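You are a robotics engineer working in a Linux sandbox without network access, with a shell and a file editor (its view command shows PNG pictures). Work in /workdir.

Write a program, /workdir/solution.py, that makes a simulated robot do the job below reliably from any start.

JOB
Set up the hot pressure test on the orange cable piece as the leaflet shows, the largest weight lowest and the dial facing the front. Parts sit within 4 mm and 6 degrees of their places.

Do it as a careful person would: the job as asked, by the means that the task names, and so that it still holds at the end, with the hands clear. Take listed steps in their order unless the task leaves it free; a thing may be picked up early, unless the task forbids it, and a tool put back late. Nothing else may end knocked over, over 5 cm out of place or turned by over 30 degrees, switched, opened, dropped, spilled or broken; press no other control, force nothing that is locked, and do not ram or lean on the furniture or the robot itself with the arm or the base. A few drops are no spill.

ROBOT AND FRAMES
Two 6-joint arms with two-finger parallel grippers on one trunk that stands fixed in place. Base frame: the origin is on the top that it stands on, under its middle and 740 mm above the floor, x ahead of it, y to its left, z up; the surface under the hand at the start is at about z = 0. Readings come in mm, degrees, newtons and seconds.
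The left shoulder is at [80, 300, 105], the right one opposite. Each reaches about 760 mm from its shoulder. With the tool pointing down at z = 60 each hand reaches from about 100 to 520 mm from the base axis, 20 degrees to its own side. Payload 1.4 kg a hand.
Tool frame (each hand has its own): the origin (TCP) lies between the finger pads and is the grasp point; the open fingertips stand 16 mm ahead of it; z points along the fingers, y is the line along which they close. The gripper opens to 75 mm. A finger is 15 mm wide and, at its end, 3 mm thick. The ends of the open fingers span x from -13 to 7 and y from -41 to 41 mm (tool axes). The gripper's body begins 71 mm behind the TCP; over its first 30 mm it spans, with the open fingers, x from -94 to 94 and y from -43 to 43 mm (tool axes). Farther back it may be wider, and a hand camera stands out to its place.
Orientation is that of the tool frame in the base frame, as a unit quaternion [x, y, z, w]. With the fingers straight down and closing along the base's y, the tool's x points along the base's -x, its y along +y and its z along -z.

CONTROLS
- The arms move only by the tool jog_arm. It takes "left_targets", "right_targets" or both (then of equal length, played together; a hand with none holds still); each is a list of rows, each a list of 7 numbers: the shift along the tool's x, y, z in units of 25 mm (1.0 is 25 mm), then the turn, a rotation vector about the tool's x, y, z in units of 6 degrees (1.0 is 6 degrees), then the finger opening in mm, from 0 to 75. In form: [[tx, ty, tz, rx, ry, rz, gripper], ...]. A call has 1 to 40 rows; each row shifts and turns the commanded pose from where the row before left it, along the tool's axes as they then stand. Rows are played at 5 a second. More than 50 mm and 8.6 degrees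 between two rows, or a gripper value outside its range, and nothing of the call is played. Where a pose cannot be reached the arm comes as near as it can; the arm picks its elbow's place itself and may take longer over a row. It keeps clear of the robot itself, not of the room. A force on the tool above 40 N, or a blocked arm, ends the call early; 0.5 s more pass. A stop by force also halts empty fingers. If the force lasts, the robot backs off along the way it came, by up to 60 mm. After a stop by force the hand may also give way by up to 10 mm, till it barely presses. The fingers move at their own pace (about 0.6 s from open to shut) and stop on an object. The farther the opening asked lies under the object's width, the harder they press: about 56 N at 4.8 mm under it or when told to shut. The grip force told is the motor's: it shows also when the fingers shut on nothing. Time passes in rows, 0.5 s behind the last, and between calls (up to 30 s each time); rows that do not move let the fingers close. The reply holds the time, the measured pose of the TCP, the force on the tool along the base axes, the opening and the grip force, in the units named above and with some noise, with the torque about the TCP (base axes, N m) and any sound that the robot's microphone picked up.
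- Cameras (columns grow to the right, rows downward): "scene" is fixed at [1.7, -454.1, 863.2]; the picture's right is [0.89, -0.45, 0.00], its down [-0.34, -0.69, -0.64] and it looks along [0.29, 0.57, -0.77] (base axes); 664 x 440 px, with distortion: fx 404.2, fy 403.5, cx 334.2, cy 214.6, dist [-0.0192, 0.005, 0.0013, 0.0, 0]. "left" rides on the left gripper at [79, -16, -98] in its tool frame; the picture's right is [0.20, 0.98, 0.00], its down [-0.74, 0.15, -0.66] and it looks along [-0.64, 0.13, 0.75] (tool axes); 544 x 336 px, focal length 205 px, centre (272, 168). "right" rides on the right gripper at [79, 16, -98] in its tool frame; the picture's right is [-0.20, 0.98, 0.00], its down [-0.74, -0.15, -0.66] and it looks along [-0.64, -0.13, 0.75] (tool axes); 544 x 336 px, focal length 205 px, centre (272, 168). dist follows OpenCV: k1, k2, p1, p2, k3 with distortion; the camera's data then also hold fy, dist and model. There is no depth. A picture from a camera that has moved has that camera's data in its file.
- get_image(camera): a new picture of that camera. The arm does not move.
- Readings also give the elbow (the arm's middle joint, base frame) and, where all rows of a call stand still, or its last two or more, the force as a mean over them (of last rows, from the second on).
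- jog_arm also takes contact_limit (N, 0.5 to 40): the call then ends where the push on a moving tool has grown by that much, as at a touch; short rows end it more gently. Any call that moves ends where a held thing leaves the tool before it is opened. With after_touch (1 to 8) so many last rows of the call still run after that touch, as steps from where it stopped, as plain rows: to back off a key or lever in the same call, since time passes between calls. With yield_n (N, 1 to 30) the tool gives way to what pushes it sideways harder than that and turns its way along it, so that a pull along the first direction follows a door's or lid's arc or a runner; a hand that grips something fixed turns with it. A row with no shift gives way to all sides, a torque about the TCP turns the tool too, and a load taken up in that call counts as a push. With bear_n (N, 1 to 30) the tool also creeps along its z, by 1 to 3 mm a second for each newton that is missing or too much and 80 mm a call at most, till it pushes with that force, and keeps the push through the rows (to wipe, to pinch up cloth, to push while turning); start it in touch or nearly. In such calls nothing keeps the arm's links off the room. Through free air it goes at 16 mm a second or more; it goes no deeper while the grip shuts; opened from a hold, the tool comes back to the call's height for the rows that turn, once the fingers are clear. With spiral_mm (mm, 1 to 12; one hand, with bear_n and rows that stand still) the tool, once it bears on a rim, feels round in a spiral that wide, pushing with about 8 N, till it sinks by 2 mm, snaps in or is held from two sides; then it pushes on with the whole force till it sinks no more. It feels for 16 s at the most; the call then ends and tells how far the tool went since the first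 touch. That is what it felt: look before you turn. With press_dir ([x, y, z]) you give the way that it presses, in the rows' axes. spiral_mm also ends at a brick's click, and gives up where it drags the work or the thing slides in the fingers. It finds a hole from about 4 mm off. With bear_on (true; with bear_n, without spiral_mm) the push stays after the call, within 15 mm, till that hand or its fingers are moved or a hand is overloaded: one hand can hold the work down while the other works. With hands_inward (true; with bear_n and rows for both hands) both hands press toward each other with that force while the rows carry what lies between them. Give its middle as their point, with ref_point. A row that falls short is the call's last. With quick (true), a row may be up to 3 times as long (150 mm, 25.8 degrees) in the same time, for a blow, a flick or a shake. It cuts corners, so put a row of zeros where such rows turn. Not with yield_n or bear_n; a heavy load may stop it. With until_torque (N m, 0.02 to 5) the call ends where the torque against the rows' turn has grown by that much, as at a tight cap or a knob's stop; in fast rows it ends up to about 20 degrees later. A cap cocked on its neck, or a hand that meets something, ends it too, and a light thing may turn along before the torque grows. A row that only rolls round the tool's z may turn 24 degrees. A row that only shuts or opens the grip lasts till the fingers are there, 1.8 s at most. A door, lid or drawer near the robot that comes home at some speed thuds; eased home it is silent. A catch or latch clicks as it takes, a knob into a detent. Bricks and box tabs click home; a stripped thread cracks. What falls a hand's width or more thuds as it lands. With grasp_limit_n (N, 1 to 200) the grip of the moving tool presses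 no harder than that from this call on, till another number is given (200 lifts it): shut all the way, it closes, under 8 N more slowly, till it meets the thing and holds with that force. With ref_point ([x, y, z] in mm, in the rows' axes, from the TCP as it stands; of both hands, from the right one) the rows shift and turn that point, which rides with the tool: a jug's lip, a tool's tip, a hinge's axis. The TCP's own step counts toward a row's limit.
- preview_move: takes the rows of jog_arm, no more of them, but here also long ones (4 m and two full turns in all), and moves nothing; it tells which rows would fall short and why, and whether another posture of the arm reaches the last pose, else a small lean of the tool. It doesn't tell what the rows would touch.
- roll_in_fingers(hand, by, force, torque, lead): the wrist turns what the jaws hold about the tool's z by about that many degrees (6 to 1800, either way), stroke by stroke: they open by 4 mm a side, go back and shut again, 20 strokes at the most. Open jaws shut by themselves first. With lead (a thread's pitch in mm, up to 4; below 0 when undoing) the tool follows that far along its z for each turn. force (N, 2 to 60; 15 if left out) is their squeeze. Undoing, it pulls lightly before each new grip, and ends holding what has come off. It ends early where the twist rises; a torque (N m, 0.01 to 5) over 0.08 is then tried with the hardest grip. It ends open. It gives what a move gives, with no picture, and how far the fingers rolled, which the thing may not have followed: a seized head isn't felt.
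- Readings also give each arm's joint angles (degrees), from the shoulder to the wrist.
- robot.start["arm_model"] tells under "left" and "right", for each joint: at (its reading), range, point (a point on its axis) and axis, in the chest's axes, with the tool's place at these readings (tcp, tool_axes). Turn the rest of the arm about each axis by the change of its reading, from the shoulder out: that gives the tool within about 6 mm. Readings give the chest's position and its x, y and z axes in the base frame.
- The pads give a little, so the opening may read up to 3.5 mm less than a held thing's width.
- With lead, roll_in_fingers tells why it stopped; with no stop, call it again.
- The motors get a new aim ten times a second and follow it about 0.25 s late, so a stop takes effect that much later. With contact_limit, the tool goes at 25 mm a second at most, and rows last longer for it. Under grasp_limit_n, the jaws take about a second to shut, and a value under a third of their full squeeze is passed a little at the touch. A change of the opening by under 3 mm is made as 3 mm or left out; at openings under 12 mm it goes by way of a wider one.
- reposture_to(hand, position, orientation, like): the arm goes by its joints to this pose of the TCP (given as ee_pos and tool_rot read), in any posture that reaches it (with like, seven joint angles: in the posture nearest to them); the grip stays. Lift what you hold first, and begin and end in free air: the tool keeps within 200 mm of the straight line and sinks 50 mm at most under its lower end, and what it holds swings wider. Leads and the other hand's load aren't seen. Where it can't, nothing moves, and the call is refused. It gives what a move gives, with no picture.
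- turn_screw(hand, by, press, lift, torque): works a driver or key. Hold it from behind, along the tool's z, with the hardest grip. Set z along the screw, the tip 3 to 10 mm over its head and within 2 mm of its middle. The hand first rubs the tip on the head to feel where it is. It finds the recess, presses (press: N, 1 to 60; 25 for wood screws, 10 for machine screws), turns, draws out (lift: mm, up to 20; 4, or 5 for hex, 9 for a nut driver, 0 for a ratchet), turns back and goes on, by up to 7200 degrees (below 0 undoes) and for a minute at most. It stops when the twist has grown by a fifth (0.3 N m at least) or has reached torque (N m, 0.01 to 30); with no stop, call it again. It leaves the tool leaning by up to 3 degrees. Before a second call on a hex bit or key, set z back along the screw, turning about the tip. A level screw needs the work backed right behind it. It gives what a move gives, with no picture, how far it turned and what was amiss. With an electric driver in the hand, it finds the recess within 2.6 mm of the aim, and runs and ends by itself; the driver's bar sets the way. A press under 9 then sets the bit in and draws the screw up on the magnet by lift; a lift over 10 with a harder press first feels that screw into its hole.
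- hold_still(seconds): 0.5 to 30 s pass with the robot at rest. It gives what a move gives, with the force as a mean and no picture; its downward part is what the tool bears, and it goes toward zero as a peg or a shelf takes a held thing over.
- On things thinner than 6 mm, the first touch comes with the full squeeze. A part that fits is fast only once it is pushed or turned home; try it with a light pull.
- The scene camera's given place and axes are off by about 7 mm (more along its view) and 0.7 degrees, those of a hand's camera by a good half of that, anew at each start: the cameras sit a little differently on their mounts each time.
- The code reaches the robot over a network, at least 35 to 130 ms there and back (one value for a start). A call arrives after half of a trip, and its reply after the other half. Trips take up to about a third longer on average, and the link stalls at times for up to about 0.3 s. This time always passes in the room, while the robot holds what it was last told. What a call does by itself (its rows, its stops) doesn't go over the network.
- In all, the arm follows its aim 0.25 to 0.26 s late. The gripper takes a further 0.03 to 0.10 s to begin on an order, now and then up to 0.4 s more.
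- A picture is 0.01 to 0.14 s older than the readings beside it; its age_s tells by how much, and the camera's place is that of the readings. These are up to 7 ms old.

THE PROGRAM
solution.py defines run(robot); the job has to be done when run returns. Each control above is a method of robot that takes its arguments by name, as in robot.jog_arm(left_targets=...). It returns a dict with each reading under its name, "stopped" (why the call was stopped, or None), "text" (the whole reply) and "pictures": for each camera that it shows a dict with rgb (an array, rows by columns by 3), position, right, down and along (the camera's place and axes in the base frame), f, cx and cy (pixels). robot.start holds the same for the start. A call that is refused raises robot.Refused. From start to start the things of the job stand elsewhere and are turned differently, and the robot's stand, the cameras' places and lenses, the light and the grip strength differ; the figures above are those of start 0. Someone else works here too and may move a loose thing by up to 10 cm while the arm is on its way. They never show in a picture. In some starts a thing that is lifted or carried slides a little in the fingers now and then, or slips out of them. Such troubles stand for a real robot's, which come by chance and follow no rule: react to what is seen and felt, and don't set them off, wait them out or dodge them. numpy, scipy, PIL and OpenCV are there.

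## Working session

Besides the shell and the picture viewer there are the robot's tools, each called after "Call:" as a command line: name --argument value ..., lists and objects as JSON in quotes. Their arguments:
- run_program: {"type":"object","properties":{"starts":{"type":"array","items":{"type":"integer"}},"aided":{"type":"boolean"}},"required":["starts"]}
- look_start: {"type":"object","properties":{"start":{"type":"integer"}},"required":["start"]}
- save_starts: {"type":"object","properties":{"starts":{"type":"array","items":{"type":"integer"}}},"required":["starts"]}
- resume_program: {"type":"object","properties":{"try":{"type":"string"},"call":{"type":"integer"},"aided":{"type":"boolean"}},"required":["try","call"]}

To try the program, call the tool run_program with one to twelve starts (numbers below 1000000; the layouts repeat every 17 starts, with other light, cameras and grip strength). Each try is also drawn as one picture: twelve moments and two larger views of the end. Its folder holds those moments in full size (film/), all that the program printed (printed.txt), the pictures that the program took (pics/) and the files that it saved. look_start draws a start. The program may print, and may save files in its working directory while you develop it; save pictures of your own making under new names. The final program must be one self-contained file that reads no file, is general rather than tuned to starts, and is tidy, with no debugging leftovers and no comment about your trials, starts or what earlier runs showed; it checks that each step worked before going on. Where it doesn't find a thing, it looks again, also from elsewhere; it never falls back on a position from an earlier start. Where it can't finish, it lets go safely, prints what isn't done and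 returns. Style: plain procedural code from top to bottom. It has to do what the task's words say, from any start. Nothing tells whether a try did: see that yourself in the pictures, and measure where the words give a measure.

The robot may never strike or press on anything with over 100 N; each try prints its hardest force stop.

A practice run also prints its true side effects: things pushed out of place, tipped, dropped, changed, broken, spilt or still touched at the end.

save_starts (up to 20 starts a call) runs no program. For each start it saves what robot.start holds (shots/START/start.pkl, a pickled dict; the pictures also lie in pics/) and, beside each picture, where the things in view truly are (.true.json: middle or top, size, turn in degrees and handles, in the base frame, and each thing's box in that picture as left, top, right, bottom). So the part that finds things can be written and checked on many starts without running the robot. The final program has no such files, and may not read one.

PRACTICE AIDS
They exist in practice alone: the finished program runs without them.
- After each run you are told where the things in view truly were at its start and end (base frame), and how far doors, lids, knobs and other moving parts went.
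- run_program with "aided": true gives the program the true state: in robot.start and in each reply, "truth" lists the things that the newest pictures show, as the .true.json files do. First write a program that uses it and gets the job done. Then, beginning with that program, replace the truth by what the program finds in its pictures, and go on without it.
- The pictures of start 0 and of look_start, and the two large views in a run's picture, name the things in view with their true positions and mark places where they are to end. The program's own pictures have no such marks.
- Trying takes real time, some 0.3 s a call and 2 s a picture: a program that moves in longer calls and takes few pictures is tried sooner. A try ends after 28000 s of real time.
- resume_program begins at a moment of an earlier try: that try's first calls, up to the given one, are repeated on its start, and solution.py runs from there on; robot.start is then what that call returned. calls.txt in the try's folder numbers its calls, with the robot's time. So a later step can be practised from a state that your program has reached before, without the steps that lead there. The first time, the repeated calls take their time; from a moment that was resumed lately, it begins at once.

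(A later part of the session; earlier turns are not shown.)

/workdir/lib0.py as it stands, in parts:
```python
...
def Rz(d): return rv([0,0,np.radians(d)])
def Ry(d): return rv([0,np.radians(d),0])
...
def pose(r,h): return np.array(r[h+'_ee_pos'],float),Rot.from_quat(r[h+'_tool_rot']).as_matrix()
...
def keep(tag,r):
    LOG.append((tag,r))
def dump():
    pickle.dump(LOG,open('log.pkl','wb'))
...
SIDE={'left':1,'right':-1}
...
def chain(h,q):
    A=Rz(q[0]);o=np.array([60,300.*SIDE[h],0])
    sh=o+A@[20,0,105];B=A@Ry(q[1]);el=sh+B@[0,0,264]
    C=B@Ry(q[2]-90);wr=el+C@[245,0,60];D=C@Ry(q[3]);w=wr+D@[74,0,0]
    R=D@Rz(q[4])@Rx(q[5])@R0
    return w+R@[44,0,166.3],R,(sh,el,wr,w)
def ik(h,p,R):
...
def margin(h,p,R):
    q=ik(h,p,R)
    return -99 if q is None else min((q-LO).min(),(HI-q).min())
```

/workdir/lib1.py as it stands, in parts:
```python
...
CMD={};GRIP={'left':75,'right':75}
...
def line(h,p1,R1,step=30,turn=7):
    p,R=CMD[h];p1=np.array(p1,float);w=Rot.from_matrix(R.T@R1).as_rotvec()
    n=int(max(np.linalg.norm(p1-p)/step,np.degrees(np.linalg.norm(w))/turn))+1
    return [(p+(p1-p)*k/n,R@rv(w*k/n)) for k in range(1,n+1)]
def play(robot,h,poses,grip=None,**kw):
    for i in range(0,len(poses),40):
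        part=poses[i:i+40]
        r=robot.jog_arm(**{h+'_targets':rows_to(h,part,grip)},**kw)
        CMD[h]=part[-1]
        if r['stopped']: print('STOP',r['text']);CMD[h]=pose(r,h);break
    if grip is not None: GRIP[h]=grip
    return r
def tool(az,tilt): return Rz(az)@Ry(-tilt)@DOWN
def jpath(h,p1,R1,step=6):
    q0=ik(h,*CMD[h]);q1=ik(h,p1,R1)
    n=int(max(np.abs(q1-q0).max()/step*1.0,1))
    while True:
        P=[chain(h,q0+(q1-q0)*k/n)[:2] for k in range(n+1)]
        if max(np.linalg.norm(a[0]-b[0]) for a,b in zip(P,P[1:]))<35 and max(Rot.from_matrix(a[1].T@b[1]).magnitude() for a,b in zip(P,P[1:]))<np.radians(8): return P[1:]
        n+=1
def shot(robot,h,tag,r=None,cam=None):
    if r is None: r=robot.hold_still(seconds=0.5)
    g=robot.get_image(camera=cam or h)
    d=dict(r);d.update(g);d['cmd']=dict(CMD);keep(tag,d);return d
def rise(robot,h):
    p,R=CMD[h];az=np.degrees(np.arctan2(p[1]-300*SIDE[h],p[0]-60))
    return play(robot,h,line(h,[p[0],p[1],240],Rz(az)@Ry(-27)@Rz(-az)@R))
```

View /workdir/v/a.png

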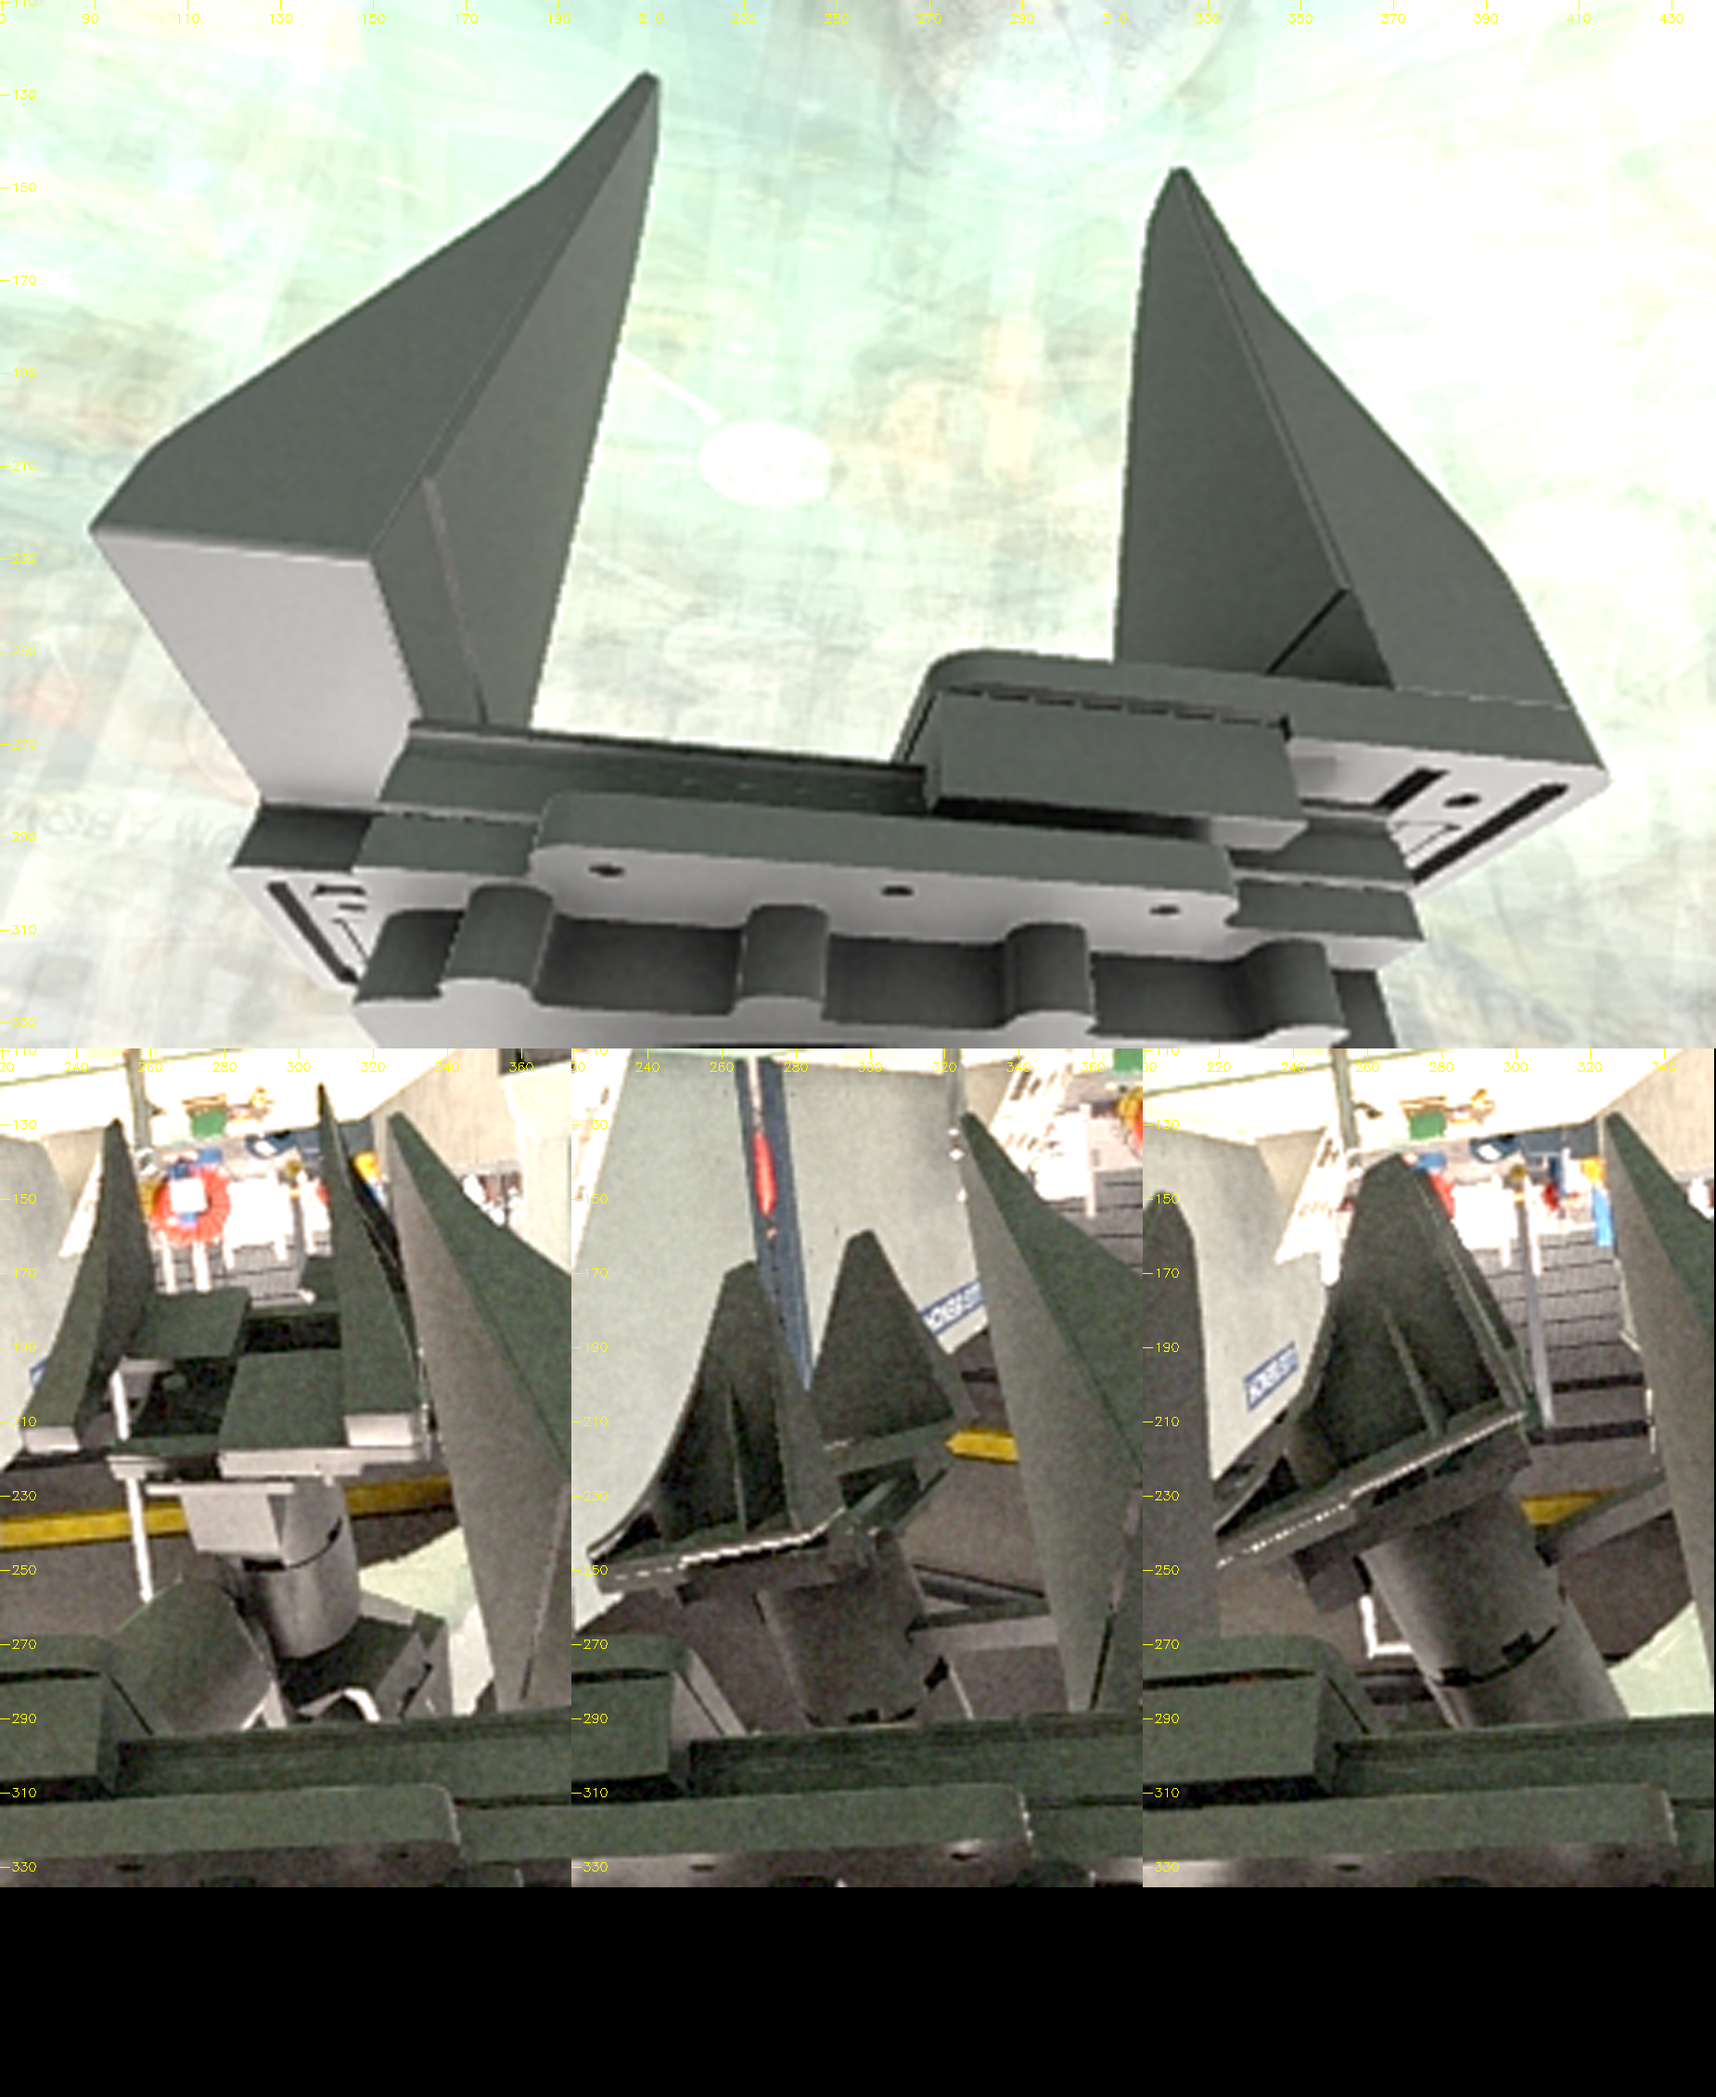

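```bash
cd /workdir
cat lib0.py lib1.py > solution.py; cat >> solution.py <<'E'
def run(robot):
    s=robot.start; keep('start',s)
    for h in SIDE: CMD[h]=pose(s,h)
    h='right'
    def rep(tag,r):
        p,R=pose(r,h);print(tag,'t',r['time_s'],'cmd',CMD[h][0],'err',p-CMD[h][0],'dq',ik(h,p,R)-ik(h,*CMD[h]),'F',r[h+'_wrist_force'],r['stopped'])
    for i in range(2): rep('zero',play(robot,h,[CMD[h]]*2))
    rep('go',play(robot,h,line(h,[300,-420,100],tool(-20,20))))
    rep('zero',play(robot,h,[CMD[h]]*2))
    rep('hold',robot.hold_still(seconds=3))
    for d in ([0,1,0],[0,-1,0],[0,0,1.5],[0,0,-1.5]):
        for i in range(7): rep('step',play(robot,h,[(CMD[h][0]+d,CMD[h][1])]))
    q=ik(h,*CMD[h])
    for rep_ in range(2):
        rep('dither',play(robot,h,[chain(h,q+a*np.array([.6,1,1,1,.7,.7]))[:2] for a in (1.6,1.6,-1.3,-1.3,1.,1.,-.8,-.8,.6,.6,-.4,-.4,0,0)]))
        q=q+[3,2,-2,2,2,2]
    rep('go',play(robot,h,line(h,[300,-420,30],tool(-20,10)),0))
    for i in range(12): rep('down',play(robot,h,[(CMD[h][0]+[0,0,-2.5],CMD[h][1])]*3))
    rep('go',play(robot,h,line(h,[300,-420,40],tool(-20,10))))
    r=play(robot,h,line(h,[300,-420,0],tool(-20,10),2),contact_limit=5);rep('touch',r)
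    rep('zero',play(robot,h,[CMD[h]]*2))
    rep('go',play(robot,h,line(h,[300,-420,40],tool(-20,10))))
    rep('go',play(robot,h,line(h,[300,-420,25],tool(-20,10))))
    r=play(robot,h,[CMD[h]]*8,bear_n=6);rep('bear',r);print(r['text'].split('left_ee')[0],r['text'].split('right_elbow')[1])
    rep('zero',play(robot,h,[CMD[h]]*2))
    rep('go',play(robot,h,line(h,CMD[h][0]+[0,0,40],tool(-20,10))))
E
```

```text
(no output)
```

Call:
run_program --starts '[15]'

```text
start 15: the program crashed; ended at 30 s after 34 calls; force stops 0; side effects: none; picture: runs/006_start15/film.png
truly, at the start (base frame, mm): guide rod middle [379.0, 492.0, 83.0], turned -97.0 degrees; guide rod middle [372.0, 442.0, 83.0], turned -97.0 degrees; cable test piece middle [443.0, -191.0, 31.0], turned 4.0 degrees; load yoke middle [324.0, -6.0, 37.0], turned -162.0 degrees; large ring weight middle [186.0, 17.0, 6.0], turned -102.0 degrees; medium ring weight middle [294.0, 15.0, 5.0], turned 2.0 degrees; small ring weight middle [127.0, -186.0, 4.0], turned 110.0 degrees; gauge bridge middle [217.0, 389.0, 11.0], turned 125.0 degrees; dent gauge middle [420.0, 128.0, 10.0], turned 154.0 degrees; drilled plywood holder middle [371.0, 432.0, 24.0], turned -97.0 degrees; plywood yoke rest middle [436.0, -103.0, 17.0], turned -86.0 degrees; pressure rig base middle [300.0, 180.0, 22.0], turned -90.0 degrees; leaflet middle [617.0, 303.0, 133.0], turned -91.0 degrees
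truly, at the end (base frame, mm): guide rod middle [379.0, 492.0, 83.0], turned -97.0 degrees; guide rod middle [372.0, 442.0, 83.0], turned -97.0 degrees; cable test piece middle [443.0, -191.0, 31.0], turned 4.0 degrees; large ring weight middle [186.0, 17.0, 6.0], turned -102.0 degrees; small ring weight middle [127.0, -186.0, 4.0], turned 110.0 degrees; gauge bridge middle [217.0, 389.0, 11.0], turned 125.0 degrees; dent gauge middle [420.0, 128.0, 10.0], turned 154.0 degrees; drilled plywood holder middle [371.0, 432.0, 24.0], turned -97.0 degrees; pressure rig base middle [300.0, 180.0, 22.0], turned -90.0 degrees; plywood yoke rest middle [436.0, -103.0, 17.0], turned -86.0 degrees; leaflet middle [617.0, 303.0, 133.0], turned -91.0 degrees
420.  103.] err [-0.4  0.9 -2.1] dq [ 0.32  0.02  0.44 -0.3  -0.39  0.36] F [0.5, 1.2, -1.1] None
step t 21.6 cmd [ 300.  -420.   104.5] err [ 0.5  0.3 -1.1] dq [ 0.32  0.01  0.26 -0.36 -0.44  0.35] F [-0.2, 1.2, -1.8] None
step t 22.4 cmd [ 300. -420.  106.] err [-0.2  0.6 -2.7] dq [ 0.35  0.07  0.54 -0.49 -0.51  0.37] F [0.0, 0.7, -1.3] None
step t 23.1 cmd [ 300.  -420.   107.5] err [-0.5  0.8 -2.4] dq [ 0.23  0.14  0.38 -0.23 -0.29  0.29] F [-0.7, 1.7, -1.6] None
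step t 23.9 cmd [ 300. -420.  109.] err [-0.5  0.9 -2.8] dq [ 0.26  0.13  0.48 -0.32 -0.29  0.31] F [-0.1, 1.0, -1.9] None
step t 24.7 cmd [ 300.  -420.   110.5] err [-0.2  0.5 -2.8] dq [ 0.2   0.23  0.4  -0.33 -0.28  0.26] F [-0.7, 0.7, -0.8] None
step t 25.5 cmd [ 300. -420.  109.] err [-0.1  0.4 -1.4] dq [ 0.19  0.24  0.07 -0.02 -0.27  0.25] F [0.2, 1.0, 0.0] None
step t 26.2 cmd [ 300.  -420.   107.5] err [-0.1  0.3  0.1] dq [ 0.23  0.1  -0.13  0.19 -0.36  0.27] F [0.5, -0.6, 0.1] None
step t 27.0 cmd [ 300. -420.  106.] err [0.3 0.1 1.7] dq [ 0.28  0.04 -0.43  0.4  -0.45  0.31] F [0.6, -0.3, 0.9] None
step t 27.8 cmd [ 300.  -420.   104.5] err [0.6 0.1 2.1] dq [ 0.31  0.09 -0.56  0.48 -0.46  0.34] F [0.7, -0.3, 0.5] None
step t 28.5 cmd [ 300. -420.  103.] err [ 0.7 -0.2  2.5] dq [ 0.26  0.13 -0.68  0.57 -0.45  0.29] F [-0.3, -0.1, 1.5] None
step t 29.3 cmd [ 300.  -420.   101.5] err [ 0.7 -0.1  2. ] dq [ 0.28  0.13 -0.57  0.45 -0.45  0.31] F [1.4, -0.2, 0.6] None
step t 30.1 cmd [ 300. -420.  100.] err [ 0.5 -0.1  2.9] dq [ 0.26  0.07 -0.72  0.67 -0.45  0.29] F [0.6, 0.1, -0.1] None
Traceback (most recent call last):
  File "solution.py", line 98, in run
    rep('dither',play(robot,h,[chain(h,q+a*np.array([.6,1,1,1,.7,.7]))[:2] for a in (1.6,1.6,-1.3,-1.3,1.,1.,-.8,-.8,.6,.6,-.4,-.4,0,0)]))
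                 ~~~~^^^^^^^^^^^^^^^^^^^^^^^^^^^^^^^^^^^^^^^^^^^^^^^^^^^^^^^^^^^^^^^^^^^^^^^^^^^^^^^^^^^^^^^^^^^^^^^^^^^^^^^^^^^^^^^^^^^^
  File "solution.py", line 64, in play
    r=robot.jog_arm(**{h+'_targets':rows_to(h,part,grip)},**kw)
Refused: row 3 steps farther than a row can; nothing moved
```

```bash
cd /workdir; cat runs/*_start15/printed.txt | cut -c1-220 | grep -v "^left\|chest\|elbow"
```

```text
zero t 1.0 cmd [ 397.  -296.4  126.4] err [0.  0.1 0. ] dq [ 0.01  0.   -0.   -0.    0.    0.01] F [1.6, -0.2, 0.6] None
zero t 2.0 cmd [ 397.  -296.4  126.4] err [0.  0.1 0. ] dq [ 0.01  0.   -0.   -0.    0.    0.01] F [0.9, -0.3, -0.5] None
go t 3.7 cmd [ 300. -420.  100.] err [ 0.7 -2.1  0.7] dq [ 0.07  0.5  -0.6   0.28 -0.66  0.06] F [1.7, -0.8, 1.9] None
zero t 4.7 cmd [ 300. -420.  100.] err [ 0.7 -2.   0.6] dq [ 0.02  0.52 -0.6   0.29 -0.54  0.03] F [2.2, -0.9, 1.3] None
hold t 8.3 cmd [ 300. -420.  100.] err [ 0.6 -1.9  0.5] dq [ 0.03  0.49 -0.56  0.27 -0.54  0.04] F [1.8, -1.3, 0.1] None
step t 9.1 cmd [ 300. -419.  100.] err [ 1.  -2.   0.3] dq [-0.05  0.52 -0.52  0.14 -0.37 -0.01] F [1.8, 0.1, -0.7] None
step t 9.9 cmd [ 300. -418.  100.] err [ 0.8 -2.6  0.4] dq [-0.18  0.53 -0.55  0.16 -0.29 -0.35] F [1.6, -1.5, 0.7] None
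step t 10.6 cmd [ 300. -417.  100.] err [ 1.  -3.2  0.3] dq [-0.37  0.67 -0.65  0.16 -0.14 -0.4 ] F [1.4, -0.7, 0.3] None
step t 11.4 cmd [ 300. -416.  100.] err [ 0.9 -2.7  0.6] dq [-0.3   0.49 -0.55  0.13 -0.13 -0.33] F [1.6, -1.6, 0.3] None
step t 12.2 cmd [ 300. -415.  100.] err [ 1.2 -2.2  0.2] dq [-0.22  0.63 -0.6   0.17 -0.06 -0.35] F [2.0, -1.5, 0.5] None
step t 12.9 cmd [ 300. -414.  100.] err [ 1.7 -1.8  0.1] dq [-0.09  0.69 -0.63  0.13 -0.1  -0.23] F [1.9, -1.3, 1.6] None
step t 13.8 cmd [ 300. -413.  100.] err [ 1.7 -2.2 -0.1] dq [-0.17  0.74 -0.62  0.08 -0.07 -0.31] F [0.8, -1.8, 0.1] None
step t 14.6 cmd [ 300. -414.  100.] err [ 1.6 -1.3 -0.1] dq [ 0.    0.63 -0.53  0.09 -0.13 -0.14] F [2.2, -0.8, -0.1] None
step t 15.4 cmd [ 300. -415.  100.] err [ 1.4 -0.6 -0.1] dq [ 0.12  0.52 -0.44  0.11 -0.19  0.08] F [1.4, -0.2, 1.0] None
step t 16.1 cmd [ 300. -416.  100.] err [ 0.8 -0.4 -0.2] dq [ 0.1   0.39 -0.31  0.11 -0.21  0.17] F [0.5, -1.0, 0.2] None
step t 17.0 cmd [ 300. -417.  100.] err [ 0.7  0.4 -0.2] dq [ 0.25  0.29 -0.22  0.12 -0.26  0.31] F [0.2, -0.5, 0.5] None
step t 17.7 cmd [ 300. -418.  100.] err [0.6 0.8 0. ] dq [ 0.32  0.22 -0.21  0.18 -0.28  0.38] F [0.4, 1.0, -0.5] None
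step t 18.5 cmd [ 300. -419.  100.] err [ 0.   0.9 -0.1] dq [ 0.36  0.06 -0.05  0.15 -0.4   0.4 ] F [0.0, 1.0, -0.5] None
step t 19.3 cmd [ 300. -420.  100.] err [-0.5  0.9  0. ] dq [ 0.31 -0.04  0.01  0.19 -0.39  0.35] F [-0.4, 0.8, -0.6] None
step t 20.1 cmd [ 300.  -420.   101.5] err [-0.5  0.9 -1.4] dq [ 0.31 -0.01  0.3  -0.14 -0.39  0.35] F [-1.1, 1.0, -0.5] None
step t 20.8 cmd [ 300. -420.  103.] err [-0.4  0.9 -2.1] dq [ 0.32  0.02  0.44 -0.3  -0.39  0.36] F [0.5, 1.2, -1.1] None
step t 21.6 cmd [ 300.  -420.   104.5] err [ 0.5  0.3 -1.1] dq [ 0.32  0.01  0.26 -0.36 -0.44  0.35] F [-0.2, 1.2, -1.8] None
step t 22.4 cmd [ 300. -420.  106.] err [-0.2  0.6 -2.7] dq [ 0.35  0.07  0.54 -0.49 -0.51  0.37] F [0.0, 0.7, -1.3] None
step t 23.1 cmd [ 300.  -420.   107.5] err [-0.5  0.8 -2.4] dq [ 0.23  0.14  0.38 -0.23 -0.29  0.29] F [-0.7, 1.7, -1.6] None
step t 23.9 cmd [ 300. -420.  109.] err [-0.5  0.9 -2.8] dq [ 0.26  0.13  0.48 -0.32 -0.29  0.31] F [-0.1, 1.0, -1.9] None
step t 24.7 cmd [ 300.  -420.   110.5] err [-0.2  0.5 -2.8] dq [ 0.2   0.23  0.4  -0.33 -0.28  0.26] F [-0.7, 0.7, -0.8] None
step t 25.5 cmd [ 300. -420.  109.] err [-0.1  0.4 -1.4] dq [ 0.19  0.24  0.07 -0.02 -0.27  0.25] F [0.2, 1.0, 0.0] None
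step t 26.2 cmd [ 300.  -420.   107.5] err [-0.1  0.3  0.1] dq [ 0.23  0.1  -0.13  0.19 -0.36  0.27] F [0.5, -0.6, 0.1] None
step t 27.0 cmd [ 300. -420.  106.] err [0.3 0.1 1.7] dq [ 0.28  0.04 -0.43  0.4  -0.45  0.31] F [0.6, -0.3, 0.9] None
step t 27.8 cmd [ 300.  -420.   104.5] err [0.6 0.1 2.1] dq [ 0.31  0.09 -0.56  0.48 -0.46  0.34] F [0.7, -0.3, 0.5] None
step t 28.5 cmd [ 300. -420.  103.] err [ 0.7 -0.2  2.5] dq [ 0.26  0.13 -0.68  0.57 -0.45  0.29] F [-0.3, -0.1, 1.5] None
step t 29.3 cmd [ 300.  -420.   101.5] err [ 0.7 -0.1  2. ] dq [ 0.28  0.13 -0.57  0.45 -0.45  0.31] F [1.4, -0.2, 0.6] None
step t 30.1 cmd [ 300. -420.  100.] err [ 0.5 -0.1  2.9] dq [ 0.26  0.07 -0.72  0.67 -0.45  0.29] F [0.6, 0.1, -0.1] None
Traceback (most recent call last):
  File "solution.py", line 98, in run
    rep('dither',play(robot,h,[chain(h,q+a*np.array([.6,1,1,1,.7,.7]))[:2] for a in (1.6,1.6,-1.3,-1.3,1.,1.,-.8,-.8,.6,.6,-.4,-.4,0,0)]))
                 ~~~~^^^^^^^^^^^^^^^^^^^^^^^^^^^^^^^^^^^^^^^^^^^^^^^^^^^^^^^^^^^^^^^^^^^^^^^^^^^^^^^^^^^^^^^^^^^^^^^^^^^^^^^^^^^^^^^^^^^^
  File "solution.py", line 64, in play
    r=robot.jog_arm(**{h+'_targets':rows_to(h,part,grip)},**kw)
Refused: row 3 steps farther than a row can; nothing moved
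```

```bash
cd /workdir; cat lib0.py lib1.py > solution.py; cat >> solution.py <<'E'
def run(robot):
    s=robot.start; keep('start',s)
    for h in SIDE: CMD[h]=pose(s,h)
    h='right';rng=np.random.default_rng(1)
    def rep(tag,r):
        p,R=pose(r,h);print(tag,'t',r['time_s'],'cmd',CMD[h][0],'err',p-CMD[h][0],'dq',ik(h,p,R)-ik(h,*CMD[h]),'F',r[h+'_wrist_force'],r['stopped'])
    def pq(qs,**k): return play(robot,h,[chain(h,q)[:2] for q in qs],**k)
    def now(r): return ik(h,*pose(r,h))
    B=np.array([.28,.55,.5,.5,.42,.32]);rec=[]
    for trial in range(8):
        p=np.array([300,-420,120.])+rng.uniform(-50,50,3)+[(trial%2)*150,0,0];R=tool(-20+rng.uniform(-30,30),rng.uniform(20,45));q=ik(h,p,R)
        r=play(robot,h,line(h,p,R));out=[np.linalg.norm(pose(r,h)[0]-p)];b=B.copy()
        for it in range(4):
            q0=now(r);e=q-q0;sg=np.sign(e)*(abs(e)>.05);c=q+sg*B
            r=pq([(ik(h,*CMD[h])+c)/2,c,c] if trial<4 else [c,c,q]);out.append(np.linalg.norm(pose(r,h)[0]-p));rec.append((q0,q,c,now(r)))
            print('   e',e,'->',q-now(r))
        print(trial,np.array(out))
    pickle.dump(rec,open('rec.pkl','wb'))
    rep('go',play(robot,h,line(h,[300,-420,30],tool(-20,10)),0))
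    for i in range(10): rep('down',play(robot,h,[(CMD[h][0]+[0,0,-3],CMD[h][1])]*3))
    rep('go',play(robot,h,line(h,[300,-420,40],tool(-20,10))))
    r=play(robot,h,line(h,[300,-420,0],tool(-20,10),2),contact_limit=5);rep('touch',r)
    rep('zero',play(robot,h,[CMD[h]]*2))
    rep('go',play(robot,h,line(h,[300,-420,40],tool(-20,10))))
    rep('go',play(robot,h,line(h,[300,-420,25],tool(-20,10))))
    r=play(robot,h,[CMD[h]]*8,bear_n=6);rep('bear',r);print(r['text'].split('left_ee')[0],r['text'].split('right_elbow')[1])
    rep('zero',play(robot,h,[CMD[h]]*2))
    rep('go',play(robot,h,line(h,CMD[h][0]+[0,0,40],tool(-20,10))))
E
```

```text
(no output)
```

Call:
run_program --starts '[15]' --aided true

```text
start 15: the program ran to its end; ended at 78 s after 59 calls; force stops 0; side effects: none; picture: runs/007_start15/film.png
truly, at the start (base frame, mm): guide rod middle [379.0, 492.0, 83.0], turned -97.0 degrees; guide rod middle [372.0, 442.0, 83.0], turned -97.0 degrees; cable test piece middle [443.0, -191.0, 31.0], turned 4.0 degrees; load yoke middle [324.0, -6.0, 37.0], turned -162.0 degrees; large ring weight middle [186.0, 17.0, 6.0], turned -102.0 degrees; medium ring weight middle [294.0, 15.0, 5.0], turned 2.0 degrees; small ring weight middle [127.0, -186.0, 4.0], turned 110.0 degrees; gauge bridge middle [217.0, 389.0, 11.0], turned 125.0 degrees; dent gauge middle [420.0, 128.0, 10.0], turned 154.0 degrees; drilled plywood holder middle [371.0, 432.0, 24.0], turned -97.0 degrees; plywood yoke rest middle [436.0, -103.0, 17.0], turned -86.0 degrees; pressure rig base middle [300.0, 180.0, 22.0], turned -90.0 degrees; leaflet middle [617.0, 303.0, 133.0], turned -91.0 degrees
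truly, at the end (base frame, mm): guide rod middle [379.0, 492.0, 83.0], turned -97.0 degrees; guide rod middle [372.0, 442.0, 83.0], turned -97.0 degrees; cable test piece middle [443.0, -191.0, 31.0], turned 4.0 degrees; load yoke middle [324.0, -6.0, 37.0], turned -162.0 degrees; large ring weight middle [186.0, 17.0, 6.0], turned -102.0 degrees; medium ring weight middle [294.0, 15.0, 5.0], turned 2.0 degrees; small ring weight middle [127.0, -186.0, 4.0], turned 110.0 degrees; gauge bridge middle [217.0, 389.0, 11.0], turned 125.0 degrees; dent gauge middle [420.0, 128.0, 10.0], turned 154.0 degrees; drilled plywood holder middle [371.0, 432.0, 24.0], turned -97.0 degrees; plywood yoke rest middle [436.0, -103.0, 17.0], turned -86.0 degrees; pressure rig base middle [300.0, 180.0, 22.0], turned -90.0 degrees; leaflet middle [617.0, 303.0, 133.0], turned -91.0 degrees
65.1 cmd [ 300. -420.    3.] err [ 1.5 -1.4 12.3] dq [-0.06 -1.15 -1.85  2.71 -0.15  0.16] F [0.6, 1.2, 10.8] None
down t 66.3 cmd [ 300. -420.    0.] err [ 1.5 -1.4 15.2] dq [-0.06 -1.48 -2.23  3.42 -0.15  0.16] F [0.3, 0.4, 13.1] None
go t 67.3 cmd [ 300. -420.   40.] err [-1.8  0.9 -3.5] dq [ 0.08  0.44  0.4  -0.19 -0.2   0.29] F [-0.5, 0.4, -0.8] None
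STOP time_s: 71.3
left_ee_pos: [221.8, 510.0, 123.6]
left_tool_rot: [-0.001, 1.0, 0.003, -0.003]
left_wrist_force: [-1.0, 0.5, 0.6]
left_torque: [0.04, -0.01, 0.01]
left_finger_gap: 75.2
left_gripper_force: 0.1
left_joint angles: [-45.3, 4.8, 0.0, 100.0, 75.2, 90.4, -45.2]
left_elbow: [89.9, 329.9, 367.9]
right_ee_pos: [302.3, -421.5, 15.2]
right_tool_rot: [0.174, 0.981, -0.017, 0.089]
right_wrist_force: [0.8, -1.3, 0.8]
right_torque: [0.02, 0.01, -0.02]
right_finger_gap: 0.0
right_gripper_force: 38.2
right_joint angles: [-26.2, 5.0, 0.0, 124.2, 40.5, 89.2, -5.9]
right_elbow: [99.2, -319.1, 368.0]
right joints allow a turn about the tool's z of: [130.0, -110.0]
chest position: [-0.0, -0.1, 104.8]
chest axes: [[1.0, 0.0, 0.0], [0.0, 1.0, 0.0], [0.0, 0.0, 1.0]]
stopped in row 17 (right hand): the force on the tool changed by as much as was asked; the commanded pose now lies on the row's line, as far along as the tool got
touch t 71.3 cmd [ 302.3 -421.5   15.2] err [0. 0. 0.] dq [0. 0. 0. 0. 0. 0.] F [0.8, -1.3, 0.8] stopped in row 17 (right hand): the force on the tool changed by as much as was asked; the commanded pose now lies on the row's line, as far along as the tool got
zero t 72.2 cmd [ 302.3 -421.5   15.2] err [-0.2 -0.3  0.1] dq [-0.02 -0.05  0.03 -0.02 -0.12  0.1 ] F [0.8, 0.3, 0.4] None
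go t 73.0 cmd [ 300. -420.   40.] err [-2.9  1.3 -3.4] dq [ 0.05  0.64  0.17  0.35 -0.07 -0.21] F [0.2, 0.0, -1.6] None
go t 73.8 cmd [ 300. -420.   25.] err [-0.5 -0.1  3.7] dq [ 0.05 -0.36 -0.53  0.95 -0.1  -0.32] F [0.0, 0.1, 1.2] None
bear t 75.9 cmd [ 300. -420.   25.] err [ 0.7 -1.  -9.6] dq [ 0.01  1.29  0.99 -2.1  -0.12 -0.36] F [-0.9, 0.4, 7.0] None
time_s: 75.9
 : [100.0, -320.1, 368.0]
right joints allow a turn about the tool's z of: [130.0, -120.0]
chest position: [-0.0, -0.1, 104.8]
chest axes: [[1.0, 0.0, 0.0001], [0.0, 1.0, -0.0001], [-0.0001, 0.0001, 1.0]]
zero t 76.9 cmd [ 300. -420.   25.] err [ 0.7 -1.  -9.7] dq [ 0.01  1.3   1.   -2.12 -0.12 -0.36] F [-1.4, 0.7, 7.1] None
go t 77.9 cmd [ 300. -420.   65.] err [ -0.1   0.2 -22.9] dq [ 0.1   2.46  2.88 -4.18 -0.08 -0.16] F [-1.9, 0.1, -1.4] None
```

```bash
cd /workdir; cat runs/007_start15/printed.txt | cut -c1-200 | grep -v "^left\|chest\|elbow" | head -62
```

```text
   e [-0.24 -0.36  0.61 -0.12  0.51 -0.21] -> [-0.07 -0.28  0.51 -0.02  0.12 -0.01]
   e [-0.07 -0.28  0.51 -0.02  0.12 -0.01] -> [ 0.07  0.29 -0.05 -0.09 -0.02 -0.02]
   e [ 0.07  0.29 -0.05 -0.09 -0.02 -0.02] -> [-0.02 -0.48  0.14  0.18 -0.15  0.13]
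   e [-0.02 -0.48  0.14  0.18 -0.15  0.13] -> [-0.07  0.13  0.01 -0.01  0.48 -0.27]
0 [2.7  2.7  0.98 1.61 1.  ]
   e [ 0.22  0.29 -0.21 -0.04 -0.16  0.26] -> [-0.09 -0.23  0.38 -0.09  0.19 -0.09]
   e [-0.09 -0.23  0.38 -0.09  0.19 -0.09] -> [ 0.17 -0.21  0.33 -0.1  -0.37  0.18]
   e [ 0.17 -0.21  0.33 -0.1  -0.37  0.18] -> [-0.06 -0.1  -0.08  0.23  0.07 -0.09]
   e [-0.06 -0.1  -0.08  0.23  0.07 -0.09] -> [ 0.12 -0.1   0.19 -0.15 -0.27  0.38]
1 [1.82 1.33 1.11 1.14 0.42]
   e [-0.04 -0.84  0.67  0.15  0.32  0.02] -> [-0.08 -0.07  0.03 -0.11  0.03 -0.08]
   e [-0.08 -0.07  0.03 -0.11  0.03 -0.08] -> [ 0.1   0.03 -0.02  0.05 -0.05  0.18]
   e [ 0.1   0.03 -0.02  0.05 -0.05  0.18] -> [-0.04  0.01 -0.    0.08  0.01  0.05]
   e [-0.04  0.01 -0.    0.08  0.01  0.05] -> [-0.14 -0.07  0.15 -0.2   0.11 -0.36]
2 [3.75 0.58 0.53 0.37 0.72]
   e [ 0.16  0.61 -0.65  0.37 -0.33  0.51] -> [-0.02 -0.26  0.36 -0.37 -0.03 -0.02]
   e [-0.02 -0.26  0.36 -0.37 -0.03 -0.02] -> [ 0.02 -0.04 -0.32  0.56 -0.09  0.15]
   e [ 0.02 -0.04 -0.32  0.56 -0.09  0.15] -> [ 0.11 -0.16  0.09 -0.21  0.07 -0.09]
   e [ 0.11 -0.16  0.09 -0.21  0.07 -0.09] -> [-0.2  -0.1  -0.03  0.18 -0.25  0.04]
3 [1.84 0.32 1.68 1.31 2.36]
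   e [-0.45 -0.85  0.76  0.44  0.58 -0.44] -> [-0.06  0.13 -0.17  0.23  0.4  -0.18]
   e [-0.06  0.13 -0.17  0.23  0.4  -0.18] -> [ 0.   -0.51  0.07 -0.22  0.03  0.14]
   e [ 0.   -0.51  0.07 -0.22  0.03  0.14] -> [-0.09  0.22 -0.16  0.38  0.27 -0.32]
   e [-0.09  0.22 -0.16  0.38  0.27 -0.32] -> [ 0.12 -0.21 -0.11 -0.09 -0.1   0.15]
4 [4.78 0.84 2.44 0.75 1.87]
   e [ 0.34  0.57 -0.69  0.49 -0.44  0.69] -> [ 0.05 -0.18  0.11 -0.2   0.08  0.27]
   e [ 0.05 -0.18  0.11 -0.2   0.08  0.27] -> [ 0.25 -0.06  0.03  0.03 -0.37  0.09]
   e [ 0.25 -0.06  0.03  0.03 -0.37  0.09] -> [ 0.05 -0.22  0.18 -0.29  0.1  -0.12]
   e [ 0.05 -0.22  0.18 -0.29  0.1  -0.12] -> [ 0.2  -0.09  0.02  0.08 -0.43  0.29]
5 [2.47 1.35 1.   1.18 0.82]
   e [-0.06 -0.89 -0.18  0.28  0.21 -0.06] -> [-0.23 -0.24  0.63 -0.16  0.15  0.16]
   e [-0.23 -0.24  0.63 -0.16  0.15  0.16] -> [-0.02 -0.13  0.35 -0.05  0.07 -0.13]
   e [-0.02 -0.13  0.35 -0.05  0.07 -0.13] -> [-0.13 -0.09  0.18  0.12  0.13  0.14]
   e [-0.13 -0.09  0.18  0.12  0.13  0.14] -> [-0.02 -0.08  0.16 -0.07  0.04 -0.1 ]
6 [5.01 3.04 1.8  1.49 0.57]
   e [ 0.36  0.53 -0.35 -0.06 -0.45  0.41] -> [ 0.01 -0.54 -0.01 -0.06  0.21 -0.16]
   e [ 0.01 -0.54 -0.01 -0.06  0.21 -0.16] -> [-0.01 -0.51  0.44 -0.43  0.02  0.13]
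   e [-0.01 -0.51  0.44 -0.43  0.02  0.13] -> [ 0.03 -0.46  0.33 -0.26 -0.01  0.16]
   e [ 0.03 -0.46  0.33 -0.26 -0.01  0.16] -> [ 0.05 -0.55  0.48 -0.33  0.04 -0.15]
7 [3.37 4.3  2.06 2.09 2.15]
go t 54.4 cmd [ 300. -420.   30.] err [ 1.1  0.4 -0.3] dq [ 0.29  0.56 -0.52  0.35 -0.27  0.38] F [0.7, -0.5, 0.4] None
down t 55.6 cmd [ 300. -420.   27.] err [ 0.9 -0.5  0.9] dq [ 0.12  0.27 -0.51  0.38 -0.3   0.33] F [1.2, -0.6, 1.2] None
down t 56.8 cmd [ 300. -420.   24.] err [ 1.4 -1.1  2.7] dq [ 0.02  0.06 -0.73  0.59 -0.22  0.23] F [1.2, 0.2, 0.9] None
down t 57.9 cmd [ 300. -420.   21.] err [ 1.3 -1.   3. ] dq [-0.01 -0.2  -0.53  0.43 -0.16  0.21] F [1.2, -0.1, 0.9] None
down t 59.1 cmd [ 300. -420.   18.] err [ 1.6 -1.2  2.8] dq [-0.02 -0.12 -0.57  0.39 -0.15  0.2 ] F [0.2, 0.7, 1.6] None
down t 60.3 cmd [ 300. -420.   15.] err [ 1.9 -1.4  3.5] dq [-0.03 -0.12 -0.75  0.57 -0.15  0.19] F [0.9, 0.7, 1.1] None
down t 61.5 cmd [ 300. -420.   12.] err [ 1.5 -1.2  3.6] dq [-0.03 -0.23 -0.65  0.59 -0.15  0.19] F [0.7, 0.1, 3.0] None
down t 62.6 cmd [ 300. -420.    9.] err [ 1.5 -1.3  6.5] dq [-0.04 -0.53 -1.06  1.3  -0.15  0.18] F [1.0, 0.4, 4.4] None
down t 63.8 cmd [ 300. -420.    6.] err [ 1.5 -1.4  9.4] dq [-0.06 -0.83 -1.47  2.   -0.15  0.16] F [0.0, 0.3, 8.3] None
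down t 65.1 cmd [ 300. -420.    3.] err [ 1.5 -1.4 12.3] dq [-0.06 -1.15 -1.85  2.71 -0.15  0.16] F [0.6, 1.2, 10.8] None
down t 66.3 cmd [ 300. -420.    0.] err [ 1.5 -1.4 15.2] dq [-0.06 -1.48 -2.23  3.42 -0.15  0.16] F [0.3, 0.4, 13.1] None
go t 67.3 cmd [ 300. -420.   40.] err [-1.8  0.9 -3.5] dq [ 0.08  0.44  0.4  -0.19 -0.2   0.29] F [-0.5, 0.4, -0.8] None
STOP time_s: 71.3
right_ee_pos: [302.3, -421.5, 15.2]
right_tool_rot: [0.174, 0.981, -0.017, 0.089]
right_wrist_force: [0.8, -1.3, 0.8]
right_torque: [0.02, 0.01, -0.02]
right_finger_gap: 0.0
right_gripper_force: 38.2
right_joint angles: [-26.2, 5.0, 0.0, 124.2, 40.5, 89.2, -5.9]
right joints allow a turn about the tool's z of: [130.0, -110.0]
stopped in row 17 (right hand): the force on the tool changed by as much as was asked; the commanded pose now lies on the row's line, as far along as the tool got
```

```bash
cd /workdir
python3 - <<'E'
s=open('/workdir/lib1.py').read()
i=s.index('def rise')
s=s[:i]+'''def rise(robot,h):
    p,R=CMD[h];az=np.degrees(np.arctan2(p[1]-300*SIDE[h],p[0]-60));P=[]
    for z in np.arange(p[2]+8,232,8):
        for t in range(40):
            R1=Rz(az)@Ry(-t)@Rz(-az)@R
            if margin(h,[p[0],p[1],z],R1)>1.5: break
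        P.append((np.array([p[0],p[1],z]),R1))
    return play(robot,h,P)
def polar(h,az,r,z,tilt): return np.array([60,300*SIDE[h],z])+Rz(az)@[r,0,0],tool(az,tilt)
'''
open('/workdir/lib1.py','w').write(s)
E
cat lib0.py lib1.py > solution.py; cat >> solution.py <<'E'
def run(robot):
    s=robot.start; keep('start',s)
    for h in SIDE: CMD[h]=pose(s,h)
    T={t['name']:t for t in s['truth']}
    for h in SIDE: rise(robot,h)
    def to(h,P,g=None): return play(robot,h,jpath(h,*P)+[P],g)
    for h in SIDE: to(h,polar(h,0,230,225,20))
    end=T['pressure rig base']['yaw']!=-90
    for h in SIDE:
        for az,r,z,t,g in ((0,230,225,20,75),(40,210,205,12,75),(80,190,215,18,40),(-35,200,210,15,10)):
            if az<0 and end and h=='right': az=20
            shot(robot,h,'survey',to(h,polar(h,-SIDE[h]*az,r,z,t),g))
        to(h,polar(h,0,200,225,20),75)
    shot(robot,'left','scene',cam='scene')
    for n in ('load yoke','dent gauge'):
        P=np.array(T[n]['centre']);P[2]=20
        h=min(SIDE,key=lambda h:abs(np.hypot(P[0]-60,P[1]-300*SIDE[h])-280));a=np.degrees(np.arctan2(P[1]-300*SIDE[h],P[0]-60));r=np.hypot(P[0]-60,P[1]-300*SIDE[h])
        rods=[np.array(t['centre']) for t in s['truth'] if t['name']=='guide rod']
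        hi=polar(h,a,min(max(r-60,180),330),225,22);to(h,hi)
        for daz,tilt in ((25,18),(-25,25)):
            R=tool(a+daz,tilt);p=P-R@[15,0,85]
            if min(np.linalg.norm((p-x)[:2]) for x in rods)<190: p=P-R@[5,0,190]
            while margin(h,p,R)<2 and tilt<50: tilt+=5;R=tool(a+daz,tilt)
            if margin(h,p,R)>2: shot(robot,h,n,play(robot,h,line(h,p,R)+[(p,R)]))
        play(robot,h,line(h,*hi));to(h,polar(h,0,200,225,20))
    dump()
E
```

```text
(no output)
```

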